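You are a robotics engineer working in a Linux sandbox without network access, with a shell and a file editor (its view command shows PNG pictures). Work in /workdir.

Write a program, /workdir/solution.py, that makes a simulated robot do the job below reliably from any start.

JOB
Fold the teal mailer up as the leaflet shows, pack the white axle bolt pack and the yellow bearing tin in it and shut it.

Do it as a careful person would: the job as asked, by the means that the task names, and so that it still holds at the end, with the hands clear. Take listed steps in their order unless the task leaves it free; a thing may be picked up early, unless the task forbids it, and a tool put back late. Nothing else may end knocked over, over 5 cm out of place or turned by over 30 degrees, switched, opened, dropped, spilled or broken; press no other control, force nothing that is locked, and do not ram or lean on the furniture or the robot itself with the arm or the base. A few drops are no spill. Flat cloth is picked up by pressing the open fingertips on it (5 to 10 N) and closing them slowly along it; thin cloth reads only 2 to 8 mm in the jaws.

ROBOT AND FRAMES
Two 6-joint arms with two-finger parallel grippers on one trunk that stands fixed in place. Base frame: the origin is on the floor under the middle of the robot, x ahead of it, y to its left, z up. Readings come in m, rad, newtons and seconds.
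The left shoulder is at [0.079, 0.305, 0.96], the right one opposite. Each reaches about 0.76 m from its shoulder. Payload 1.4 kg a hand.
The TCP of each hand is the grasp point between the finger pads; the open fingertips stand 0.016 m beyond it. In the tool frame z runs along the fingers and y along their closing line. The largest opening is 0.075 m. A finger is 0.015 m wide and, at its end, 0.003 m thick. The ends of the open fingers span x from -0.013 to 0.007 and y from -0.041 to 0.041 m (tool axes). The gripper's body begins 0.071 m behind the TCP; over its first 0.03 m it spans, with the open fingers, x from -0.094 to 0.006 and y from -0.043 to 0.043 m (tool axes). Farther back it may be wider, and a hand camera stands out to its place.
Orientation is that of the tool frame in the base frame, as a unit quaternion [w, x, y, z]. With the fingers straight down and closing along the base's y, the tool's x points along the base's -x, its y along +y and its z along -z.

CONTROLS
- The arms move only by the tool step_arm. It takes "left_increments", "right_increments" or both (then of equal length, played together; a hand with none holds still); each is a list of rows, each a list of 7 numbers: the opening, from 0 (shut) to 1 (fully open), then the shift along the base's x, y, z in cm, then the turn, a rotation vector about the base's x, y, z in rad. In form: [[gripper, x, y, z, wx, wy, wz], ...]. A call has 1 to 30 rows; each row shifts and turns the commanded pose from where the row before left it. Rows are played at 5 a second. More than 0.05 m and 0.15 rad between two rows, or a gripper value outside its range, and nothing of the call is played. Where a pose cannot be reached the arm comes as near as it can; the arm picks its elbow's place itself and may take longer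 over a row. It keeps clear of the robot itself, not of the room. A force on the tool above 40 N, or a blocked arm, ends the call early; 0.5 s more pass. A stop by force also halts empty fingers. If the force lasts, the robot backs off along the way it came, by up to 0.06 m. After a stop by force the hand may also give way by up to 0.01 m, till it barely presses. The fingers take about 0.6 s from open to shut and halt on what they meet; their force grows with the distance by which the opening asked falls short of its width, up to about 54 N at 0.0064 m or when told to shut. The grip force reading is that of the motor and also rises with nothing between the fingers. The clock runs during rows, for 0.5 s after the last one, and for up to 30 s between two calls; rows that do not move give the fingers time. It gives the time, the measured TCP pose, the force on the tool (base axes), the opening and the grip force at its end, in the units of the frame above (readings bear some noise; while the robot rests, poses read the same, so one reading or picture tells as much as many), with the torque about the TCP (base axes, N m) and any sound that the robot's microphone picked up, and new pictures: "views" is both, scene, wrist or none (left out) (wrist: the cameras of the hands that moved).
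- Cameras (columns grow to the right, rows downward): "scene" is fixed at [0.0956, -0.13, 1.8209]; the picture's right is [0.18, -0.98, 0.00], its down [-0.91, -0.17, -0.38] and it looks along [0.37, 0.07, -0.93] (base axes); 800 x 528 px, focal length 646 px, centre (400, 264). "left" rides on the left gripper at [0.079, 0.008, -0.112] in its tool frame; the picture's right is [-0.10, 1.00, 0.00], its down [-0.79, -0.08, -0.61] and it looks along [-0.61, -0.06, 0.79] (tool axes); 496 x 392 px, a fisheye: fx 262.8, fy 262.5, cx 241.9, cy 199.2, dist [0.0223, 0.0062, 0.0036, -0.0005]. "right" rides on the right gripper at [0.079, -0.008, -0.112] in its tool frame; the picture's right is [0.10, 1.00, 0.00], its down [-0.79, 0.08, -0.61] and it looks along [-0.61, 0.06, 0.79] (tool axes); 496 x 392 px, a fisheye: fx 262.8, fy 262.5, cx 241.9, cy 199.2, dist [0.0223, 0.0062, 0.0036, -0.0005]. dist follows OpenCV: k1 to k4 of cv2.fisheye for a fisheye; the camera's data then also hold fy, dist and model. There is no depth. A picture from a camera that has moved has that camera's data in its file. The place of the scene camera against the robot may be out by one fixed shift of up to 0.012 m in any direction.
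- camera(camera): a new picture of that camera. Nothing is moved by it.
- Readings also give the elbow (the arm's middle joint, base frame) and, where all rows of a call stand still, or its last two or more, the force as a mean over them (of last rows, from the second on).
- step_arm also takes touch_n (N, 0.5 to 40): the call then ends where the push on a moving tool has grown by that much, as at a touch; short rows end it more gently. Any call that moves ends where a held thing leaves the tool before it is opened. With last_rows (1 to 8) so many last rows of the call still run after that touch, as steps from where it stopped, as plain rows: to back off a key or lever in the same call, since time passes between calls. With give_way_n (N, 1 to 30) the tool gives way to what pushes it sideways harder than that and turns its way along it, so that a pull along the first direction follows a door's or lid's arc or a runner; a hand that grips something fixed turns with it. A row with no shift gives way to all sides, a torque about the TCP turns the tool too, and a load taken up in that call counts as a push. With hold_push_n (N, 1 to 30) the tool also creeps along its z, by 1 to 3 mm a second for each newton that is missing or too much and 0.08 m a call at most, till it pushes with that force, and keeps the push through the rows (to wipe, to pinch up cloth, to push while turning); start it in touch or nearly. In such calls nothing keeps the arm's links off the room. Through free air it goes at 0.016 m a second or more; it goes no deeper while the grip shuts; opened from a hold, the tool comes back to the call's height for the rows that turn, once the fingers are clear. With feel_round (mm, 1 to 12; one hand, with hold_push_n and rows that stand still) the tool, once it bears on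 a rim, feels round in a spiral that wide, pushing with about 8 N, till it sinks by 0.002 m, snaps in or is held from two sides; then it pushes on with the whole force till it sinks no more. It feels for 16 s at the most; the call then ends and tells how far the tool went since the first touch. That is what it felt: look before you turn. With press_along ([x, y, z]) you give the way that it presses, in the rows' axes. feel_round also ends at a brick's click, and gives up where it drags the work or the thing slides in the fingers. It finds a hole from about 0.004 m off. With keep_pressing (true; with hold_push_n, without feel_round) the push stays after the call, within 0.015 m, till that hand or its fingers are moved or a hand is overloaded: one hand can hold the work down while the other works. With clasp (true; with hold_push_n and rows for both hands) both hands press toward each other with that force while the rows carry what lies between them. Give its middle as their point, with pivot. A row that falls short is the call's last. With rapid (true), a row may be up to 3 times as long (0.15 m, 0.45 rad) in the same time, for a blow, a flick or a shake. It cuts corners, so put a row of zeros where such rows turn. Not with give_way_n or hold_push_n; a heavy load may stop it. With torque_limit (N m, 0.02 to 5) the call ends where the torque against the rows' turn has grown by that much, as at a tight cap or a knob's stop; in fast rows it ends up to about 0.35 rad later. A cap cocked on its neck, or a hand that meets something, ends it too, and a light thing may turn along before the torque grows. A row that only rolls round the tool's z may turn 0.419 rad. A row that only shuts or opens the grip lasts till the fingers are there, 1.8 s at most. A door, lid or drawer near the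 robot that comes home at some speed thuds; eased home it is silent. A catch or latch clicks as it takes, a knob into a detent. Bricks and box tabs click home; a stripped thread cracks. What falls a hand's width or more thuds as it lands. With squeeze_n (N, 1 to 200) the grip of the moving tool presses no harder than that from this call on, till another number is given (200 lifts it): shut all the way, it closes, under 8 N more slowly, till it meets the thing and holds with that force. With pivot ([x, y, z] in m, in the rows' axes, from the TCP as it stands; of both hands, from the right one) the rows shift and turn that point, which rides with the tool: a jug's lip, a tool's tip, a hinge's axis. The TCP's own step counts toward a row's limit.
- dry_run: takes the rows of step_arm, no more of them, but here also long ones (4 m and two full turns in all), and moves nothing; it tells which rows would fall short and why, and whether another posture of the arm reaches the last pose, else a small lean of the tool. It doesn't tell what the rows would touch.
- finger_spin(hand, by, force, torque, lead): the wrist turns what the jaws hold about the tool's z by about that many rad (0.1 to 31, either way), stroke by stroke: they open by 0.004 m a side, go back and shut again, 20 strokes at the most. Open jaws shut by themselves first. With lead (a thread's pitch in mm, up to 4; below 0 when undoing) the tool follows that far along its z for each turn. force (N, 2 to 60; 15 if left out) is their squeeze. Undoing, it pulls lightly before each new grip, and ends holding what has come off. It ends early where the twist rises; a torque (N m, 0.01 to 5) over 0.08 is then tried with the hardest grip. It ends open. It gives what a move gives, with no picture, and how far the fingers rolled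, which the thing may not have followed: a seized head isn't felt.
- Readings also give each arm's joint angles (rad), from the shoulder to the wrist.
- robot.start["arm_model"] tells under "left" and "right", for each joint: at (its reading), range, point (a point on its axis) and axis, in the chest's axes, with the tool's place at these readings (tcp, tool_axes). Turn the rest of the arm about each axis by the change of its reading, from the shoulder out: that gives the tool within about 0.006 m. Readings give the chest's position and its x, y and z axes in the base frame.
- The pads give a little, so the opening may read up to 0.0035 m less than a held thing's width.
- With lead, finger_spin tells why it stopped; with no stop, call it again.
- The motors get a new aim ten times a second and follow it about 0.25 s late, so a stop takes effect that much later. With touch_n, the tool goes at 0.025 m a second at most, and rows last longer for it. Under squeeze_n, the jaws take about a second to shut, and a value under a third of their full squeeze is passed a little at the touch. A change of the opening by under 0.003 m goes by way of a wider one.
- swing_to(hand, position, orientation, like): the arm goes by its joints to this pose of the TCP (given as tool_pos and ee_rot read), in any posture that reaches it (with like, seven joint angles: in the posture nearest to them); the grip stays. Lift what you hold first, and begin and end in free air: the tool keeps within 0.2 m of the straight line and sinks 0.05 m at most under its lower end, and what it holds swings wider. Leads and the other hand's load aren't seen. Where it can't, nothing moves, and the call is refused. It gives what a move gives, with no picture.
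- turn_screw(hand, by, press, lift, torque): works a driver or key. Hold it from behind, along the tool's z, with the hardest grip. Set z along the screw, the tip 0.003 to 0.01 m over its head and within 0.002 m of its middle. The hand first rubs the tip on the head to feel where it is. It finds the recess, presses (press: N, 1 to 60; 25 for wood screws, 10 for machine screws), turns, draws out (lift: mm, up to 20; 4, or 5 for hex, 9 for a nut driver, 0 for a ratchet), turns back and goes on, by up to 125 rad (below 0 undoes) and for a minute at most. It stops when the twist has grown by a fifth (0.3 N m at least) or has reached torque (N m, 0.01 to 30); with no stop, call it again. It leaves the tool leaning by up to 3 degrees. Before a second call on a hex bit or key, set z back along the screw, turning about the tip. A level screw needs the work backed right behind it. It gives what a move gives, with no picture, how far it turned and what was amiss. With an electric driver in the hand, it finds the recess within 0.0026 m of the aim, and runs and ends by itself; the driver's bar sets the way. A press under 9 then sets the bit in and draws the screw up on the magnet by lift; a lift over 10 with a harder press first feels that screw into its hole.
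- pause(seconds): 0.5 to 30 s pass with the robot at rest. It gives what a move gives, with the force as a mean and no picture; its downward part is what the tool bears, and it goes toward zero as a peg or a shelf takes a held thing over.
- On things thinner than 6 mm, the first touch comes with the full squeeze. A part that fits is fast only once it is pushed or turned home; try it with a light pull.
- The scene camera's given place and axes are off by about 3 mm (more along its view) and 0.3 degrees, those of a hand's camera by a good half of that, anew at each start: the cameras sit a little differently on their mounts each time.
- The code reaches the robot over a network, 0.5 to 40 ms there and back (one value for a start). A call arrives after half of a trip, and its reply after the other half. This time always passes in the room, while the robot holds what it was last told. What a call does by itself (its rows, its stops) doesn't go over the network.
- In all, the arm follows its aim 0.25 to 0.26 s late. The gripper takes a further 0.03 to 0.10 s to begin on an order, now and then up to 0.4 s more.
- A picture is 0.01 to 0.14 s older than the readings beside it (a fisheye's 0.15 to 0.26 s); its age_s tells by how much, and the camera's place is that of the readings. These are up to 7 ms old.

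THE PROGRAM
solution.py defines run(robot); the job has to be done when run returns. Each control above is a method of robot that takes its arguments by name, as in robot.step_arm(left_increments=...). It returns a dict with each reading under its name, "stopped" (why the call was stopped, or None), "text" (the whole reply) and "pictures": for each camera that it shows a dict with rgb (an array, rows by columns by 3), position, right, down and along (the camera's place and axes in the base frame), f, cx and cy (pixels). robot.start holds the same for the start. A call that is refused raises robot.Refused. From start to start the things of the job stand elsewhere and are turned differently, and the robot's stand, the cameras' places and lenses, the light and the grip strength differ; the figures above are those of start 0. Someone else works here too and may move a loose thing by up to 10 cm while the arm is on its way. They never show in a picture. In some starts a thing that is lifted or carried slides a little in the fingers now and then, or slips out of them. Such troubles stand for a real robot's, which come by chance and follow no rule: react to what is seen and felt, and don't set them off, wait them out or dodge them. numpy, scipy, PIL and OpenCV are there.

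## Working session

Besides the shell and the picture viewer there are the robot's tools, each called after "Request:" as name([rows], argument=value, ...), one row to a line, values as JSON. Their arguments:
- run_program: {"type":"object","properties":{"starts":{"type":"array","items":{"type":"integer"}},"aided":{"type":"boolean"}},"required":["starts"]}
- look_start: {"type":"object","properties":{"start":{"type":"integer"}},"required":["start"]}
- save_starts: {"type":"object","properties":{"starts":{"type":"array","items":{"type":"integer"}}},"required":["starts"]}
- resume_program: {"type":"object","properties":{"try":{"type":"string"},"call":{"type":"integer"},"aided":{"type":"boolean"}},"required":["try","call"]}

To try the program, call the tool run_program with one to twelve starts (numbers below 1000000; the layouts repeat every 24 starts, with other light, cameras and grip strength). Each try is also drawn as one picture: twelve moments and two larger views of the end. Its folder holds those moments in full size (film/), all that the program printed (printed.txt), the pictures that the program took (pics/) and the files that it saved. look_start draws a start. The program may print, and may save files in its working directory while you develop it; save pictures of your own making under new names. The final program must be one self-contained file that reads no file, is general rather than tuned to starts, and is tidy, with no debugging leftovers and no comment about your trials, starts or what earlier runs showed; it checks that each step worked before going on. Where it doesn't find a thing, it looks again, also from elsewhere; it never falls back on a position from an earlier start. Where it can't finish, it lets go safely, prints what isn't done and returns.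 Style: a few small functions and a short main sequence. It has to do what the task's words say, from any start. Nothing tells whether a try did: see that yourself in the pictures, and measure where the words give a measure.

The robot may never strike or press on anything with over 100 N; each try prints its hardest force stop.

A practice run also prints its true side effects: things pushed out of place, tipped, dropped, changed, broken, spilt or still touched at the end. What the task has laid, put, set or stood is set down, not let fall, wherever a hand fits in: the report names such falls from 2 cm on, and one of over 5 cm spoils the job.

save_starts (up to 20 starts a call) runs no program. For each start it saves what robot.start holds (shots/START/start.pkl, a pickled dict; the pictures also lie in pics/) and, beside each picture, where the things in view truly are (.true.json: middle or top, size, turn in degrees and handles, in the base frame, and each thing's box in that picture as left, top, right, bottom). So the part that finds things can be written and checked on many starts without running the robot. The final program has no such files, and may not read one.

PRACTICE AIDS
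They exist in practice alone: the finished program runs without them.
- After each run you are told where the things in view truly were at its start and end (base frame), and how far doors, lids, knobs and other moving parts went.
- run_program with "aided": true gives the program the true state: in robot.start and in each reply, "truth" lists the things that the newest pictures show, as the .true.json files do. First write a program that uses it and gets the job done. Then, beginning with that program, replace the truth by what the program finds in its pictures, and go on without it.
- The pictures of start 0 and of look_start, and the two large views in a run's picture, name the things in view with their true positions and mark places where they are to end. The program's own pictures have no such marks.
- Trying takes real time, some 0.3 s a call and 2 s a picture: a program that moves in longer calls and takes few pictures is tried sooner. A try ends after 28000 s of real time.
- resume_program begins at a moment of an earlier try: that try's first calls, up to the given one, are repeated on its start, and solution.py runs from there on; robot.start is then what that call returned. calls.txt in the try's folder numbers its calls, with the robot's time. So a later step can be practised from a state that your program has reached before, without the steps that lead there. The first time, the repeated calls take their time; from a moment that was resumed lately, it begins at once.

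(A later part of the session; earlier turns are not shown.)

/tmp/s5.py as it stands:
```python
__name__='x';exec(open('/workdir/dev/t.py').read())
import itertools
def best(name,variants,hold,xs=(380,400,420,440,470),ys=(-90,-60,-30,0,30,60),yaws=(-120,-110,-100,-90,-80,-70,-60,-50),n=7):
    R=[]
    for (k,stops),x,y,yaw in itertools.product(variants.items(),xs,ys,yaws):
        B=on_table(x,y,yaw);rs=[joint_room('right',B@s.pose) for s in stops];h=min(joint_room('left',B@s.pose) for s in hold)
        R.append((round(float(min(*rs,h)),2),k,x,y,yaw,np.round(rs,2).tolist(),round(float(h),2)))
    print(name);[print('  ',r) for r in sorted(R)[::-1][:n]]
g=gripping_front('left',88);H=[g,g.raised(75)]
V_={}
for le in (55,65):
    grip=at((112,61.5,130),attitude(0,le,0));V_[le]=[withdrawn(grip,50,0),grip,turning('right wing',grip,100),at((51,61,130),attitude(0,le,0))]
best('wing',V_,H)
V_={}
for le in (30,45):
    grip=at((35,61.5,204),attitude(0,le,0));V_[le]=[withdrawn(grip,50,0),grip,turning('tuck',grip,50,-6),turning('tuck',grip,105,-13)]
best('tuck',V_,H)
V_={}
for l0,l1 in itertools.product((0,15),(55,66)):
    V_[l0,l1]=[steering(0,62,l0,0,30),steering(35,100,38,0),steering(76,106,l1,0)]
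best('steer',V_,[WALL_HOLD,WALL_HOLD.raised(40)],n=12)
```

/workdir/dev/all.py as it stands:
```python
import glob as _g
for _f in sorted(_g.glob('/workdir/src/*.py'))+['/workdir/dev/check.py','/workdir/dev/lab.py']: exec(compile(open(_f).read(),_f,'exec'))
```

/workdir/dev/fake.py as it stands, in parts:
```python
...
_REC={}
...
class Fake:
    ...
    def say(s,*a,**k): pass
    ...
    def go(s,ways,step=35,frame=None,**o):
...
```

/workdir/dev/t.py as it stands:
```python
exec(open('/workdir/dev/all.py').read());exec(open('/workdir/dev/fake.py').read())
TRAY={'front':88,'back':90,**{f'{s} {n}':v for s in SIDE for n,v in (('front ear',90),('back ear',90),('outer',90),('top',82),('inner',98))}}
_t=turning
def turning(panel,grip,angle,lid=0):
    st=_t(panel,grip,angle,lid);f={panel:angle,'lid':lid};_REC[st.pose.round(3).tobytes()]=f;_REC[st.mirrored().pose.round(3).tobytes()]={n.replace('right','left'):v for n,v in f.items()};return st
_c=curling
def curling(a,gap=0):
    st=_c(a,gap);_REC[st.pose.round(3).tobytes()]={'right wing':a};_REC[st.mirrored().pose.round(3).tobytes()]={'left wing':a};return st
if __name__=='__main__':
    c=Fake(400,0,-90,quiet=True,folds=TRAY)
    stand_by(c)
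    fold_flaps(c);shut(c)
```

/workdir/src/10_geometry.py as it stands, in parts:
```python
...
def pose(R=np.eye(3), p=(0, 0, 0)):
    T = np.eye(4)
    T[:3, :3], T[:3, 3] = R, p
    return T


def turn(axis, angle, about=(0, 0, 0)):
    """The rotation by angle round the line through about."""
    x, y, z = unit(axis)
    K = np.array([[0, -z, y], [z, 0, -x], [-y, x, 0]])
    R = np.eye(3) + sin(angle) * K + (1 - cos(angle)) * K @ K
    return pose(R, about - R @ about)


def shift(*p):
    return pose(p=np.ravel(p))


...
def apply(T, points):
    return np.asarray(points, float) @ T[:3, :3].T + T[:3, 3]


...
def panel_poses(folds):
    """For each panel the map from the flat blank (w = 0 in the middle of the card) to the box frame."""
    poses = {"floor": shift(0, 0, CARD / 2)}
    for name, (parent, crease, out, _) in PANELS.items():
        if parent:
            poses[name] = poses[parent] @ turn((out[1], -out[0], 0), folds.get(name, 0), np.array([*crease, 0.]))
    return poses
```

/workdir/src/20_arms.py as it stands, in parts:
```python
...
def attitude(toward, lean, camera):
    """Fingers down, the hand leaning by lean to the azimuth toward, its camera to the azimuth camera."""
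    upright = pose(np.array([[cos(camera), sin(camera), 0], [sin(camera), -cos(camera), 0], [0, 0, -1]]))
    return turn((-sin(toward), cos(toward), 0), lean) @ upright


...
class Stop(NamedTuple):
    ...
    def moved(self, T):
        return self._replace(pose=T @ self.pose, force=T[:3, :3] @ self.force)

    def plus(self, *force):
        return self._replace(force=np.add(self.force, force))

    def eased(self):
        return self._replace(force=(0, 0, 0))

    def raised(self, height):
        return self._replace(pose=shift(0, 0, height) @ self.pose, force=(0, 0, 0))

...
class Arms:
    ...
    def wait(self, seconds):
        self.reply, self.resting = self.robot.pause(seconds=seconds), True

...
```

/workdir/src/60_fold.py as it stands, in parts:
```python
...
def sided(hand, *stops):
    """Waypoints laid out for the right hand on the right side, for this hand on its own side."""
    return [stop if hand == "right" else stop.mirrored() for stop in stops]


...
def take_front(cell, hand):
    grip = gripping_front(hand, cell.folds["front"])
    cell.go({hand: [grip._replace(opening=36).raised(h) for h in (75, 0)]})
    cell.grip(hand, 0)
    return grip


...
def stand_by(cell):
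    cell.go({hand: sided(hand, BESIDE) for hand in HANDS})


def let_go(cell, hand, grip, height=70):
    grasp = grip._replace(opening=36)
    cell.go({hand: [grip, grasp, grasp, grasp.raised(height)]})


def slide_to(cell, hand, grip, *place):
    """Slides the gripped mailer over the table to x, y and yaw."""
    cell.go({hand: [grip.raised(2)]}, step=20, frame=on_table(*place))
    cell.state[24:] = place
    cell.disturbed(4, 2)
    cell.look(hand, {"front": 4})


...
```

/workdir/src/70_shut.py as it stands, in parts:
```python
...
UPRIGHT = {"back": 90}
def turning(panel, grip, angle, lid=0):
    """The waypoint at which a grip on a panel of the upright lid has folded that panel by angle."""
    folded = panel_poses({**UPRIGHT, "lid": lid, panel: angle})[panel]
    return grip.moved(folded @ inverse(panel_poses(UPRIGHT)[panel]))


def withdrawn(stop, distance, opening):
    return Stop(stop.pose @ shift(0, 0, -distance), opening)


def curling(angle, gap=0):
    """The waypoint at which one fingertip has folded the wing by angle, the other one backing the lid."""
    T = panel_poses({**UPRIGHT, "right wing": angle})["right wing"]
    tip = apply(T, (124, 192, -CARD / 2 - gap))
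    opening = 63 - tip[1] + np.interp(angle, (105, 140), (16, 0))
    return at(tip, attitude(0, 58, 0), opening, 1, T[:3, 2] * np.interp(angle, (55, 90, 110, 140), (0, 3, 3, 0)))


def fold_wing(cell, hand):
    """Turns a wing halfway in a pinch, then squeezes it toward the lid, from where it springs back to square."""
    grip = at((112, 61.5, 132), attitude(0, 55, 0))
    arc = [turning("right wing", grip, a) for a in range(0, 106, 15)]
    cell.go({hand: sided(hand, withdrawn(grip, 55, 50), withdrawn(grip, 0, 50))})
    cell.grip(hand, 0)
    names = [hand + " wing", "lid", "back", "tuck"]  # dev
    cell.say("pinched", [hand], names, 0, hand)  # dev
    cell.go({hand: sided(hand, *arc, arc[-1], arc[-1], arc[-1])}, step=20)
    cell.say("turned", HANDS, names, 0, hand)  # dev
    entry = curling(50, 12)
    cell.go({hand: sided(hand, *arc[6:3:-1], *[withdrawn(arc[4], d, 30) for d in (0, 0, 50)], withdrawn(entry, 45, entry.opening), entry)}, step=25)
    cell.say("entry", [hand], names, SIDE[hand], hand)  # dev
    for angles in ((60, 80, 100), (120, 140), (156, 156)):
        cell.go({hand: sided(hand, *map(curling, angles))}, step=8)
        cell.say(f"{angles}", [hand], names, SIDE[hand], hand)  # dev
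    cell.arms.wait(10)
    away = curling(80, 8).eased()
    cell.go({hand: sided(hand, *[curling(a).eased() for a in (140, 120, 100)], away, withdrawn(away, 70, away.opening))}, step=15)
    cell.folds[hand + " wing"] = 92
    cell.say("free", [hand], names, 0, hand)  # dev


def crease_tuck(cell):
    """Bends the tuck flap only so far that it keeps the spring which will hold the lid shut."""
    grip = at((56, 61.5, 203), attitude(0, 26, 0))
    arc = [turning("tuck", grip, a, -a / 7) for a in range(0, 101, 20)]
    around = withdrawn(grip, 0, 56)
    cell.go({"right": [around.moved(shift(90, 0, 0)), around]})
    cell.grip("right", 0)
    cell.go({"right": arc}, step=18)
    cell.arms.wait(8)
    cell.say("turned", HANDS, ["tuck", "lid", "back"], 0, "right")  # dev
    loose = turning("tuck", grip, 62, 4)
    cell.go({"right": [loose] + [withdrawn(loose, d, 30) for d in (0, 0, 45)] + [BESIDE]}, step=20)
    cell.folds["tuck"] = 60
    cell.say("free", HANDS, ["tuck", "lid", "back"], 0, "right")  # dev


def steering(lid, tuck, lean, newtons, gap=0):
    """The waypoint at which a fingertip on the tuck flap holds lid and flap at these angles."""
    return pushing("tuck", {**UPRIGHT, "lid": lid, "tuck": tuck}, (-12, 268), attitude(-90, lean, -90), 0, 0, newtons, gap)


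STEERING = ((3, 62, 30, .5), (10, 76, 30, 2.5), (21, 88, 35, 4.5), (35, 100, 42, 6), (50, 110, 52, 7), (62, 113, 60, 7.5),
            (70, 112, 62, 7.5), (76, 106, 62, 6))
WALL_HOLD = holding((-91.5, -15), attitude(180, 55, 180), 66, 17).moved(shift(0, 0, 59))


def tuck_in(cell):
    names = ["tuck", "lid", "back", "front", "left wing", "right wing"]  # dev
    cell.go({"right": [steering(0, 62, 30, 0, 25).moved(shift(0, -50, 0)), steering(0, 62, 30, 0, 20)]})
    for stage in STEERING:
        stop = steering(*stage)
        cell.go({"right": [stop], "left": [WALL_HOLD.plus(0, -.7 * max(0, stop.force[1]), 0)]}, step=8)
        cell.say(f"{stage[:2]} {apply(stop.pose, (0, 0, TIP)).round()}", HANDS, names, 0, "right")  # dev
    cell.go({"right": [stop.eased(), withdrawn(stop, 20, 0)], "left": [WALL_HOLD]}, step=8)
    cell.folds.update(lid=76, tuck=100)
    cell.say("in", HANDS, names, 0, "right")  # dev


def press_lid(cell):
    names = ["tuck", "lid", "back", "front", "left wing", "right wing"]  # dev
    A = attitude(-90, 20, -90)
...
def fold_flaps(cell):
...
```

Request:
resume_program(try="042_start4", call=234, aided=true)

```text
start 4: the program ran to its end; ended at 549 s after 97 calls; force stops 0; side effects: none; picture: runs/043_start4/film.png
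truly, at the start (base frame, m): teal mailer middle [0.408, -0.007, 0.741], turned -87.0 degrees; white axle bolt pack middle [0.44, -0.298, 0.751], turned -17.0 degrees; teal mailer inside top [0.412, -0.006, 0.743], turned -87.0 degrees; yellow bearing tin middle [0.468, 0.393, 0.75], turned 156.0 degrees; teal mailer right front ear middle [0.325, -0.133, 0.741], turned to -0.0 degrees (shut 90.0, open 0.0); teal mailer left inner wall middle [0.398, 0.186, 0.741], turned to 0.0 degrees (shut 90.0, open 0.0); teal mailer front wall middle [0.318, -0.011, 0.741], turned to 0.0 degrees (shut 90.0, open 0.0); teal mailer left wall top middle [0.4, 0.154, 0.741], turned to 0.0 degrees (shut 90.0, open 0.0); teal mailer left front ear middle [0.313, 0.111, 0.741], turned to -0.0 degrees (shut 90.0, open 0.0); teal mailer left outer wall middle [0.402, 0.121, 0.741], turned to 0.0 degrees (shut 90.0, open 0.0); teal mailer right outer wall middle [0.415, -0.134, 0.741], turned to 0.0 degrees (shut 90.0, open 0.0); teal mailer right wall top middle [0.417, -0.167, 0.741], turned to 0.0 degrees (shut 90.0, open 0.0); teal mailer right inner wall middle [0.418, -0.199, 0.741], turned to 0.0 degrees (shut 90.0, open 0.0); teal mailer left back ear middle [0.492, 0.12, 0.741], turned to 0.0 degrees (shut 90.0, open 0.0); teal mailer right back ear middle [0.504, -0.124, 0.741], turned to 0.0 degrees (shut 90.0, open 0.0); teal mailer back wall middle [0.499, -0.002, 0.741], turned to -0.0 degrees (shut 90.0, open 0.0)
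truly, at the end (base frame, m): teal mailer middle [0.4, -0.01, 0.741], turned -83.0 degrees; white axle bolt pack middle [0.44, -0.298, 0.751], turned -17.0 degrees; teal mailer inside top [0.404, -0.01, 0.743], turned -83.0 degrees; yellow bearing tin middle [0.468, 0.393, 0.75], turned 156.0 degrees; teal mailer right wall top middle [0.412, -0.105, 0.801], turned to 82.4 degrees (shut 90.0, open 0.0); teal mailer left wall top middle [0.389, 0.084, 0.801], turned to 74.1 degrees (shut 90.0, open 0.0); teal mailer right lid wing middle [0.462, -0.09, 0.863], turned to 90.7 degrees (shut 90.0, open 0.0); teal mailer left lid wing middle [0.441, 0.084, 0.863], turned to 85.8 degrees (shut 90.0, open 0.0); teal mailer right outer wall middle [0.412, -0.108, 0.771], turned to 89.5 degrees (shut 90.0, open 0.0); teal mailer right inner wall middle [0.411, -0.101, 0.772], turned to 96.8 degrees (shut 90.0, open 0.0); teal mailer left outer wall middle [0.389, 0.087, 0.771], turned to 89.7 degrees (shut 90.0, open 0.0); teal mailer left inner wall middle [0.389, 0.08, 0.773], turned to 105.0 degrees (shut 90.0, open 0.0); teal mailer lid middle [0.473, -0.002, 0.86], turned to -0.5 degrees (shut 90.0, open 0.0); teal mailer front wall middle [0.338, -0.018, 0.771], turned to 88.1 degrees (shut 90.0, open 0.0); teal mailer tuck flap middle [0.459, -0.003, 0.936], turned to 56.4 degrees (shut 90.0, open 0.0); teal mailer back wall middle [0.464, -0.003, 0.771], turned to 84.7 degrees (shut 90.0, open 0.0)
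truly, parts that move: teal mailer right front ear turns from 90 (shut) to 0 (open) degrees: -0 at the start, -0 to 89.5 on the way, 89.5 at the end; teal mailer left inner wall turns from 90 (shut) to 0 (open) degrees: 0 at the start, 0 to 110.8 on the way, 105 at the end; teal mailer front wall turns from 90 (shut) to 0 (open) degrees: 0 at the start, 0 to 89.1 on the way, 88.1 at the end; teal mailer left wall top turns from 90 (shut) to 0 (open) degrees: 0 at the start, 0 to 98.4 on the way, 74.1 at the end; teal mailer left front ear turns from 90 (shut) to 0 (open) degrees: -0 at the start, -17.6 to 156.7 on the way, 89.6 at the end; teal mailer left outer wall turns from 90 (shut) to 0 (open) degrees: 0 at the start, 0 to 90.5 on the way, 89.7 at the end; teal mailer right outer wall turns from 90 (shut) to 0 (open) degrees: 0 at the start, 0 to 89.6 on the way, 89.5 at the end; teal mailer right wall top turns from 90 (shut) to 0 (open) degrees: 0 at the start, 0 to 82.4 on the way, 82.4 at the end
6
#304 t501 (3,62) [-12.  33. 197.]: l[-129,-49,9] w66.2g0 F[1,1,-7] D[5.4,2.1,-9.4] r[-15,32,198] w0.2g39 F[5,-6,-3] D[-2.2,4.5,-2.1] box(-3,-3,-1,t1,z2) tuck=78 lid=0 back=84 front=88 lw=86 rw=91
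#306 t502 (10,76) [-12.  13. 185.]: l[-129,-49,9] w66.2g0 F[1,1,-7] D[5.4,2.1,-9.4] r[-15,12,179] w0.2g39 F[3,-2,-3] D[-0.5,2.1,-1.7] box(-3,-3,-1) tuck=92 lid=7 back=84 front=88 lw=86 rw=91
#308 t503 (21,88) [-12.  -9. 166.]: l[-129,-49,9] w66.2g0 F[3,2,-7] D[5.3,1.2,-10.3] r[-8,-13,146] w0.2g39 F[5,-4,-1] D[-0.7,1.0,0.6] box(-2,-4,-1) tuck=56 lid=-0 back=85 front=88 lw=86 rw=91
#310 t505 (35,100) [-12. -28. 140.]: l[-129,-50,9] w66.2g0 F[4,1,-11] D[8.0,-0.3,-12.6] r[-7,-23,127] w0.2g39 F[1,-1,-1] D[0.4,-0.1,1.7] box(-2,-4,-1) tuck=56 lid=-0 back=85 front=88 lw=86 rw=91
#312 t506 (50,110) [-12. -42. 112.]: l[-129,-51,9] w66.2g0 F[6,0,-13] D[9.8,-0.6,-15.9] r[-12,-27,117] w0.2g39 F[1,-2,-1] D[0.7,0.1,1.7] box(-2,-4,-1) tuck=56 lid=-0 back=85 front=88 lw=86 rw=91
#314 t508 (62,113) [-12. -50.  89.]: l[-129,-51,9] w66.2g0 F[5,0,-15] D[11.4,-0.9,-17.0] r[-16,-30,108] w0.2g39 F[1,-2,-2] D[0.2,1.0,0.3] box(-2,-4,-1) tuck=56 lid=-0 back=85 front=88 lw=86 rw=91
#316 t509 (70,112) [-12. -53.  73.]: l[-129,-51,9] w66.2g0 F[6,0,-14] D[11.5,-1.0,-17.1] r[-17,-32,95] w0.2g39 F[-2,1,-2] D[0.8,-0.1,1.2] box(-2,-4,-1) tuck=56 lid=-0 back=85 front=88 lw=86 rw=91
#318 t510 (76,106) [-12. -57.  61.]: l[-129,-50,9] w66.3g0 F[6,-1,-12] D[10.3,-0.8,-14.8] r[-16,-39,79] w0.2g39 F[0,0,-2] D[0.3,-0.1,1.4] box(-2,-4,-1) tuck=56 lid=-0 back=85 front=88 lw=86 rw=91
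#320 t512 in: l[-129,-49,9] w66.2g0 F[4,0,-7] D[6.5,1.2,-8.3] r[-14,-73,68] w0.2g39 F[1,0,0] D[1.6,-3.2,4.2] box(-3,-17,0) tuck=56 lid=-0 back=85 front=88 lw=86 rw=91
#322 t515 over: l[-135,-21,103] w66.2g0 F[-1,2,3] D[3.0,2.8,-1.7] r[0,-38,107] w0.2g39 F[-2,4,1] D[-1.1,3.4,-1.1] box(-1,-16,0) tuck=56 lid=-0 back=85 front=88 lw=86 rw=91
#324 t518 down: l[-135,-20,103] w66.2g0 F[-1,0,0] D[3.0,2.7,-1.6] r[5,-51,42] w0.2g40 F[-1,0,-1] D[-0.1,1.6,-1.3] box(-1,-16,0) tuck=56 lid=-0 back=85 front=88 lw=86 rw=91
#327 t536 shut: l[-135,-19,104] w66.2g0 F[0,0,1] D[3.1,2.4,-1.6] r[0,-40,121] w0.2g39 F[0,1,1] D[0.0,0.3,2.6] box(-1,-16,0) tuck=56 lid=-0 back=85 front=88 lw=86 rw=91
#330 t549 end: box(-1,-16,0) rfe~90 li=105 front=88 lt=74 lfe~90 lo=90 ro=90 rt=82 ri=97 lbe~90 rbe~90 back=85 lw=86 rw=91 tuck=56
#331 t549 end: box(-1,-16,0) rfe~90 li=105 front=88 lt=74 lfe~90 lo=90 ro=90 rt=82 ri=97 lbe~90 rbe~90 back=85 lw=86 rw=91 tuck=56
```

```bash
cd /workdir; head -36 runs/043_start4/printed.txt | cut -c1-230; grep -n "camera" runs/043_start4/calls.txt | sed -n '/^29[0-9]/p' | head -5; sed -n 286,304p runs/043_start4/calls.txt | tr '\n' ';'
```

```text
resumed 236
  look1 r 0.76 moved(-0,-3,-0.8) front:89(88)
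#243 t392 pinched: l[-117,62,134] w2.1g52 F[1,-1,-1] D[4.4,1.5,-2.8] box(-5,-1,-0) lw=0 lid=-1 back=91 tuck=0
#245 t397 turned: l[-81,35,134] w2.1g52 F[1,1,-1] D[4.4,4.6,-4.5] r[43,-61,29] w2.1g52 F[-1,-1,-14] D[0.2,0.8,-11.0] box(-5,-1,-0) lw=103 lid=-1 back=91 tuck=0
#247 t402 entry: l[-125,42,134] w37.0g0 F[1,2,0] D[3.3,1.1,-2.5] box(-4,-0,-1) lw=52 lid=-1 back=91 tuck=0
#249 t404 (60,80,100): l[-85,25,135] w54.1g0 F[2,0,1] D[7.2,2.6,-3.2] box(-4,-0,-1) lw=98 lid=-0 back=91 tuck=0
#251 t405 (120,140): l[-71,40,132] w26.2g1 F[3,1,-2] D[9.0,2.5,-4.6] box(-3,1,-1) lw=127 lid=0 back=91 tuck=0
#253 t406 (156,156): l[-67,50,131] w16.2g1 F[4,2,-2] D[10.2,3.2,-5.2] box(-3,2,-2) lw=148 lid=1 back=91 tuck=0
#256 t419 free: l[-167,48,165] w52.5g0 F[-1,3,2] D[3.8,2.4,-1.1] box(-2,1,-2) lw=86 lid=0 back=91 tuck~0
  look2 l 0.84 moved(2,-3,0.7) front:89(88)
#267 t434 pinched: r[112,59,133] w2.0g52 F[0,0,0] D[-2.0,2.3,-1.8] box(1,-5,-1) rw=0 lid=-0 back=91 tuck~0
#269 t439 turned: l[-48,-64,29] w2.3g52 F[1,0,-12] D[2.7,3.3,-14.7] r[83,37,135] w2.0g52 F[-3,0,-1] D[-3.0,3.8,-3.1] box(1,-5,-1) rw=105 lid=-0 back~91 tuck=0
#271 t443 entry: r[121,40,134] w37.1g0 F[-1,0,-1] D[-2.4,2.4,-2.0] box(1,-5,-1) rw=53 lid=-0 back=91 tuck~0
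#273 t446 (60,80,100): r[81,24,133] w54.2g0 F[-3,1,-1] D[-4.9,2.6,-1.0] box(1,-5,-1) rw=108 lid=0 back~91 tuck=0
#275 t447 (120,140): r[65,36,129] w26.3g2 F[-5,3,-1] D[-5.3,2.9,-2.5] box(-0,-4,0) rw=138 lid=-0 back~91 tuck=0
#277 t448 (156,156): r[61,46,128] w16.7g1 F[-3,0,-1] D[-5.0,1.8,-1.9] box(-1,-3,0) rw=155 lid=0 back~91 tuck=0
#280 t462 free: r[162,49,163] w52.3g0 F[2,0,2] D[-0.3,2.2,0.9] box(-1,-3,0) rw=91 lid=-1 back=91 tuck~0
#285 t477 turned: l[-48,-63,29] w2.3g52 F[1,0,-11] D[2.8,3.1,-14.5] r[57,67,180] w2.4g51 F[-2,0,-2] D[-1.4,2.0,-0.7] box(-1,-3,0) tuck=96 lid=-4 back=84
#287 t482 free: l[-48,-63,29] w2.3g52 F[0,0,-11] D[2.8,3.1,-14.5] r[168,-42,118] w36.1g0 F[0,2,0] D[0.1,2.7,-0.8] box(-1,-3,0) tuck~96 lid=6 back=84
  look3 l 0.73 moved(0,-0,0.1) front:89(88)
#293 t488 flaps: box(-4,-2,-1) rfe~90 li=105 front=88 lt=74 lfe~90 lo=90 ro=90 rt=82 ri=97 lbe~90 rbe=90 back~84 lw=86 rw=91 tuck=56
  look4 r 0.73 moved(-1,1,-0.5) back:90(84?) lid:3(0) tuck:60(56)
  look5 l 0.58 moved(-0,1,0.1) back:88(84?) lid:2(0?)
#301 t497 hold: l[-130,-49,9] w66.2g0 F[2,1,-7] D[5.6,2.0,-9.5] r[170,-42,117] w36.1g0 F[1,2,1] D[0.4,2.0,-0.3] box(-3,-3,-1) rfe~90 li=105 front=88 lt=74 lfe~90 lo=90 ro=90 rt=82 ri=97 lbe~90 rbe~90 back=84 lw=86 rw=91 tuck=56
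#304 t501 (3,62) [-12.  33. 197.]: l[-129,-49,9] w66.2g0 F[1,1,-7] D[5.4,2.1,-9.4] r[-15,32,198] w0.2g39 F[5,-6,-3] D[-2.2,4.5,-2.1] box(-3,-3,-1,t1,z2) tuck=78 lid=0 back=84 front=88 lw=86 rw=91
#306 t502 (10,76) [-12.  13. 185.]: l[-129,-49,9] w66.2g0 F[1,1,-7] D[5.4,2.1,-9.4] r[-15,12,179] w0.2g39 F[3,-2,-3] D[-0.5,2.1,-1.7] box(-3,-3,-1) tuck=92 lid=7 back=84 front=88 lw=86 rw=91
#308 t503 (21,88) [-12.  -9. 166.]: l[-129,-49,9] w66.2g0 F[3,2,-7] D[5.3,1.2,-10.3] r[-8,-13,146] w0.2g39 F[5,-4,-1] D[-0.7,1.0,0.6] box(-2,-4,-1) tuck=56 lid=-0 back=85 front=88 lw=86 rw=91
#310 t505 (35,100) [-12. -28. 140.]: l[-129,-50,9] w66.2g0 F[4,1,-11] D[8.0,-0.3,-12.6] r[-7,-23,127] w0.2g39 F[1,-1,-1] D[0.4,-0.1,1.7] box(-2,-4,-1) tuck=56 lid=-0 back=85 front=88 lw=86 rw=91
#312 t506 (50,110) [-12. -42. 112.]: l[-129,-51,9] w66.2g0 F[6,0,-13] D[9.8,-0.6,-15.9] r[-12,-27,117] w0.2g39 F[1,-2,-1] D[0.7,0.1,1.7] box(-2,-4,-1) tuck=56 lid=-0 back=85 front=88 lw=86 rw=91
#314 t508 (62,113) [-12. -50.  89.]: l[-129,-51,9] w66.2g0 F[5,0,-15] D[11.4,-0.9,-17.0] r[-16,-30,108] w0.2g39 F[1,-2,-2] D[0.2,1.0,0.3] box(-2,-4,-1) tuck=56 lid=-0 back=85 front=88 lw=86 rw=91
#316 t509 (70,112) [-12. -53.  73.]: l[-129,-51,9] w66.2g0 F[6,0,-14] D[11.5,-1.0,-17.1] r[-17,-32,95] w0.2g39 F[-2,1,-2] D[0.8,-0.1,1.2] box(-2,-4,-1) tuck=56 lid=-0 back=85 front=88 lw=86 rw=91
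#318 t510 (76,106) [-12. -57.  61.]: l[-129,-50,9] w66.3g0 F[6,-1,-12] D[10.3,-0.8,-14.8] r[-16,-39,79] w0.2g39 F[0,0,-2] D[0.3,-0.1,1.4] box(-2,-4,-1) tuck=56 lid=-0 back=85 front=88 lw=86 rw=91
#320 t512 in: l[-129,-49,9] w66.2g0 F[4,0,-7] D[6.5,1.2,-8.3] r[-14,-73,68] w0.2g39 F[1,0,0] D[1.6,-3.2,4.2] box(-3,-17,0) tuck=56 lid=-0 back=85 front=88 lw=86 rw=91
#322 t515 over: l[-135,-21,103] w66.2g0 F[-1,2,3] D[3.0,2.8,-1.7] r[0,-38,107] w0.2g39 F[-2,4,1] D[-1.1,3.4,-1.1] box(-1,-16,0) tuck=56 lid=-0 back=85 front=88 lw=86 rw=91
#324 t518 down: l[-135,-20,103] w66.2g0 F[-1,0,0] D[3.0,2.7,-1.6] r[5,-51,42] w0.2g40 F[-1,0,-1] D[-0.1,1.6,-1.3] box(-1,-16,0) tuck=56 lid=-0 back=85 front=88 lw=86 rw=91
#327 t536 shut: l[-135,-19,104] w66.2g0 F[0,0,1] D[3.1,2.4,-1.6] r[0,-40,121] w0.2g39 F[0,1,1] D[0.0,0.3,2.6] box(-1,-16,0) tuck=56 lid=-0 back=85 front=88 lw=86 rw=91
290:290 484.6 s camera
293:293 488.2 s camera
295:295 489.3 s camera
298:298 492.6 s camera
286 482.1 s step_arm;287 482.1 s camera;288 483.4 s step_arm;289 484.5 s pause;290 484.6 s camera;291 486.5 s step_arm;292 488.2 s step_arm;293 488.2 s camera;294 489.3 s pause;295 489.3 s camera;296 491.5 s step_arm;297 492.6 s pause;298 492.6 s camera;299 493.7 s step_arm;300 496.9 s step_arm;301 496.9 s camera;302 499.2 s step_arm;303 500.7 s step_arm;304 500.7 s camera;
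```

View /workdir/runs/043_start4/film.png

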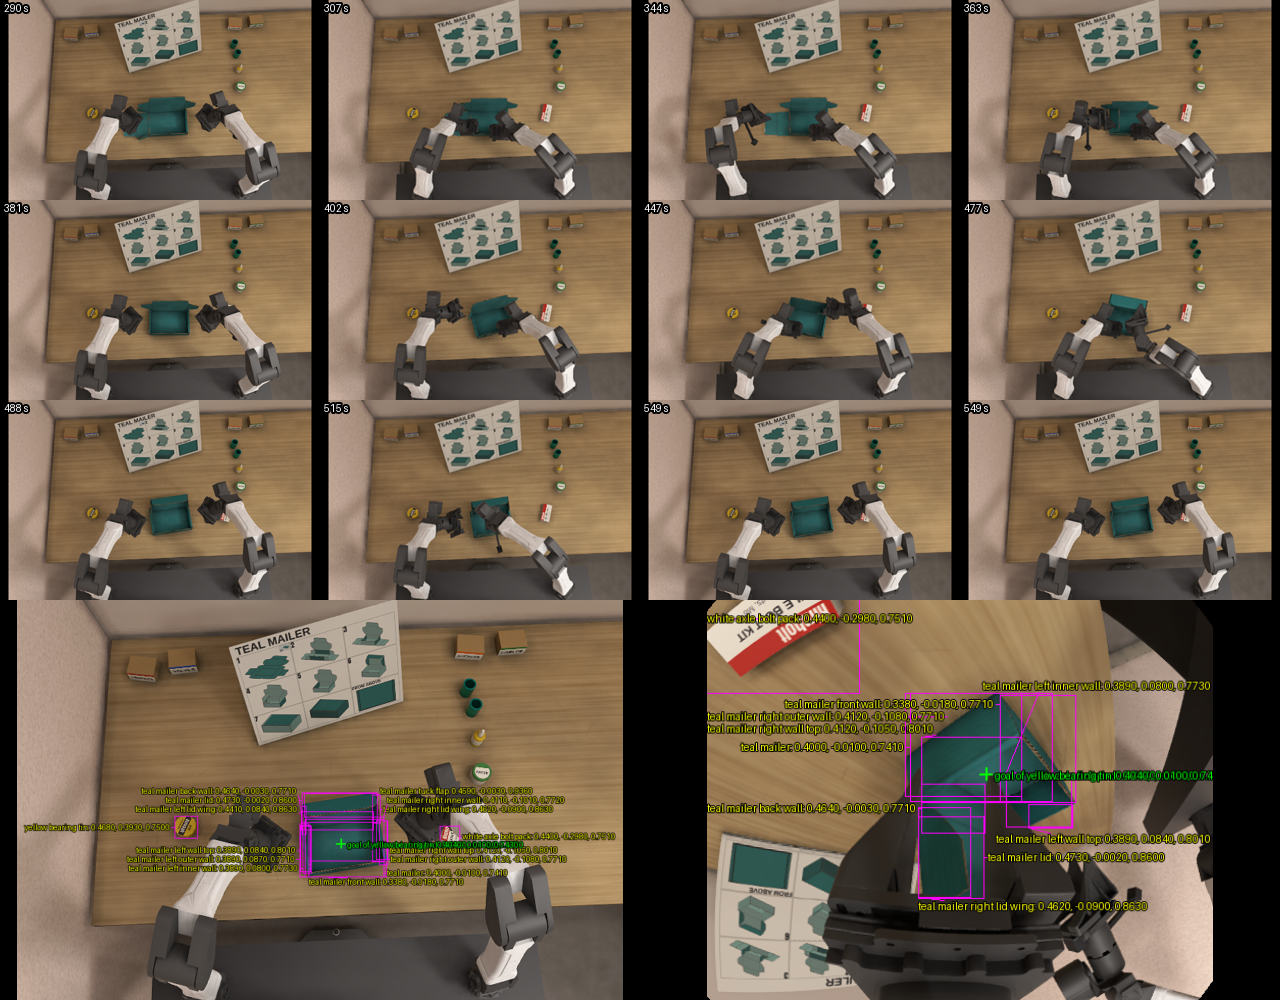

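```bash
cd /workdir
python3 - <<'E'
s=open('src/70_shut.py').read()
a=s.index('def crease_tuck')
s=s[:a]+'''def crease_tuck(cell):
    """Bends the tuck flap only so far that it keeps the spring which will hold the lid shut."""
    grip = at((56, 61.5, 203), attitude(0, 26, 0))
    arc = [turning("tuck", grip, a, 2 - a / 25) for a in range(0, 97, 16)]
    around = withdrawn(grip, 0, 56)
    cell.go({"right": [around.moved(shift(90, 0, 0)), around]})
    cell.grip("right", 0)
    cell.go({"right": arc}, step=18)
    cell.arms.wait(8)
    cell.say("turned", HANDS, ["tuck", "lid", "back"], 0, "right")  # dev
    loose = turning("tuck", grip, 58, 4)
    cell.go({"right": [loose] + [withdrawn(loose, d, 30) for d in (0, 0, 45)]}, step=20)
    cell.folds["tuck"] = 56
    cell.say("free", HANDS, ["tuck", "lid", "back"], 0, "right")  # dev


def fork(lid, tuck, press=0, opening=None, tilt=None):
    """The waypoint at which one fingertip lies on the lid and the other on the tuck flap, astride their crease."""
    poses = panel_poses({**UPRIGHT, "lid": lid, "tuck": tuck})
    rear, front = apply(poses["lid"], (25, 208, -CARD / 2)), apply(poses["tuck"], (25, 269, -CARD / 2))
    chord = front - rear
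    tilt = np.degrees(np.arctan2(-chord[2], -chord[1])) if tilt is None else tilt
    stop = at(rear, turn(U, tilt) @ attitude(0, 22, 0), opening or np.linalg.norm(chord), -1, (0, 0, -press))
    return stop._replace(point=(0, 0, TIP))


def pinch_corner(cell):
    names = ["tuck", "lid", "back", "front", "left wing", "right wing"]  # dev
    entry = fork(-8, 56, 0, JAW, -62)
    cell.go({"right": [fork(0, 56, 0, JAW, -20).moved(shift(150, -10, 20)), entry.moved(shift(110, 0, 0)), entry]})
    cell.say("entry", ["right"], names, -1, "right")  # dev
    for stop in (fork(9, 56, 0, JAW, -58), fork(9, 70, 1.5), fork(10, 90, 3), fork(12, 108, 4)):
        cell.go({"right": [stop, stop]}, step=6)
        cell.say(f"{apply(stop.pose, (0, -stop.opening / 2, TIP)).round()} {stop.opening:.0f}", ["right"], names, -1, "right")  # dev


def tuck_in(cell):
    names = ["tuck", "lid", "back", "front", "left wing", "right wing"]  # dev
    for stop in [fork(lid, tuck, press) for lid, tuck, press in ((25, 112, 4), (40, 114, 3.5), (55, 114, 3), (65, 114, 3), (73, 112, 3))] + \\
            [fork(75, 100, 3, 50, 10), fork(82, 95, 5, 60, 0), fork(90, 90, 7, 60, 0)]:
        cell.go({"right": [stop, stop]}, step=6)
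        cell.say(f"{apply(stop.pose, (0, -stop.opening / 2, TIP)).round()} {stop.opening:.0f}", ["right"], names, -1, "right")  # dev
    cell.arms.wait(15)
    cell.go({"right": [stop.eased(), stop.raised(70)]}, step=10)
    cell.folds.update(lid=90, tuck=90)
    cell.say("shut", ["right"], names, 0, "right")  # dev


def shut(cell):
    for hand, other in (HANDS, HANDS[::-1]):
        grip = take_front(cell, other)
        slide_to(cell, other, grip, 410, 20 * SIDE[hand], -90 - 15 * SIDE[hand])
        cell.go({other: [grip, grip.plus(0, 0, -10)]}, step=8)
        fold_wing(cell, hand)
        if hand == "right":
            crease_tuck(cell)
            pinch_corner(cell)
        let_go(cell, other, grip, 40)
        cell.go({other: sided(other, BESIDE)} if hand == "right" else {h: sided(h, BESIDE) for h in HANDS})
    tuck_in(cell)
    stand_by(cell)
'''
s=s.replace("(156, 156)","(160, 160)").replace("np.interp(angle, (55, 90, 110, 140), (0, 3, 3, 0)))","np.interp(angle, (55, 90, 120, 160), (0, 3, 4, 2)) * (1, .5, 0))")
open('src/70_shut.py','w').write(s)
s=open('dev/t.py').read()
s=s.replace("if __name__","""_k=fork
def fork(lid,tuck,*a):
    st=_k(lid,tuck,*a);_REC[st.pose.round(3).tobytes()]={'lid':max(lid,0),'tuck':tuck};return st
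if __name__""").replace("fold_flaps(c);","")
open('dev/t.py','w').write(s)
E
python3 dev/t.py; cat > /tmp/s6.py <<'E'
s=open('/tmp/s5.py').read();exec(s[:s.index('V_={}')])
grip=at((56,61.5,203),attitude(0,26,0));e=fork(-8,56,0,JAW,-62)
best('fork',{0:[grip,turning('tuck',grip,96,-2),e.moved(shift(110,0,0)),e,fork(12,108),fork(73,112),fork(90,90,7,60,0)]},H,n=10,yaws=(-140,-130,-120,-110,-100))
E
python3 /tmp/s6.py
```

```text
fold_wing:34 (18) [hands 21 @8]
fold_wing:40 (31) [l tuck -0 @1f+2]
fold_wing:40 (33) [l tuck 0 @0f+2]
fold_wing:44 (38) [l tuck -0 @0f+2]
fold_wing:34 (61) [hands 21 @8]
fold_wing:40 (74) [r tuck -0 @1f-2]
fold_wing:40 (76) [r tuck 0 @0f-2]
fold_wing:44 (81) [r tuck -0 @0f-2]
crease_tuck:56 (90) [r room -19 @6] [hands 6 @6]
crease_tuck:60 (94) [hands 6 @0]
pinch_corner:78 (97) [r room -900 @1]
pinch_corner:81 (99) [r room -900 @0]
pinch_corner:81 (101) [r room -900 @0]
pinch_corner:81 (103) [r room -900 @0] [l tuck 7 @0body]
pinch_corner:81 (105) [r room -900 @0]
let_go:76 (109) [l tuck 8 @3body]
shut:107 (110) [l tuck 8 @0f+3] [l left wing 6 @0f+3]
fork
   (-0.17, 0, 400, 60, -130, [0.69, -0.17, 0.08, -0.15, 0.58, 0.88, 1.03], 0.07)
   (-0.21, 0, 400, 30, -130, [0.7, -0.21, -0.02, -0.2, 0.58, 0.89, 1.09], 0.15)
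   (-0.27, 0, 440, -30, -140, [0.72, -0.27, 0.03, -0.05, 0.62, 0.88, 1.1], 0.04)
   (-0.28, 0, 440, 0, -140, [0.71, -0.28, 0.16, 0.09, 0.64, 0.87, 1.05], -0.02)
   (-0.28, 0, 440, -60, -140, [0.72, -0.28, -0.09, -0.19, 0.59, 0.89, 1.14], 0.1)
   (-0.28, 0, 400, 0, -130, [0.71, -0.25, -0.12, -0.28, 0.57, 0.9, 1.14], 0.23)
   (-0.3, 0, 380, 60, -130, [0.71, -0.3, 0.16, 0.11, 0.65, 0.87, 1.06], 0.09)
   (-0.32, 0, 440, 30, -140, [0.69, -0.32, 0.3, 0.22, 0.65, 0.8, 0.99], -0.09)
   (-0.32, 0, 380, 30, -130, [0.73, -0.32, 0.05, 0.01, 0.64, 0.88, 1.11], 0.18)
   (-0.33, 0, 440, -90, -140, [0.72, -0.31, -0.19, -0.33, 0.56, 0.91, 1.11], 0.03)
```

```bash
cd /workdir && ls && wc -l src/*.py dev/*.py
```

```text
dev
pics
runs
shots
solution.py
src
start0
  128 src/10_geometry.py
  179 src/20_arms.py
  211 src/30_vision.py
   96 src/40_cell.py
   44 src/50_touch.py
  248 src/60_fold.py
  109 src/70_shut.py
    2 dev/all.py
   64 dev/base0.py
    5 dev/cam0.py
  101 dev/check.py
   16 dev/e1.py
   20 dev/e10.py
    8 dev/e11.py
    8 dev/e12.py
    7 dev/e13.py
   19 dev/e14.py
    6 dev/e15.py
    5 dev/e16.py
    7 dev/e17.py
   10 dev/e2.py
   15 dev/e3.py
   18 dev/e4.py
   13 dev/e5.py
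   21 dev/e6.py
   13 dev/e7.py
   13 dev/e8.py
   15 dev/e9.py
   65 dev/fake.py
   19 dev/kin0.py
   66 dev/lab.py
   12 dev/mont.py
   11 dev/p1.py
   32 dev/rect.py
   15 dev/t.py
 1621 total
```

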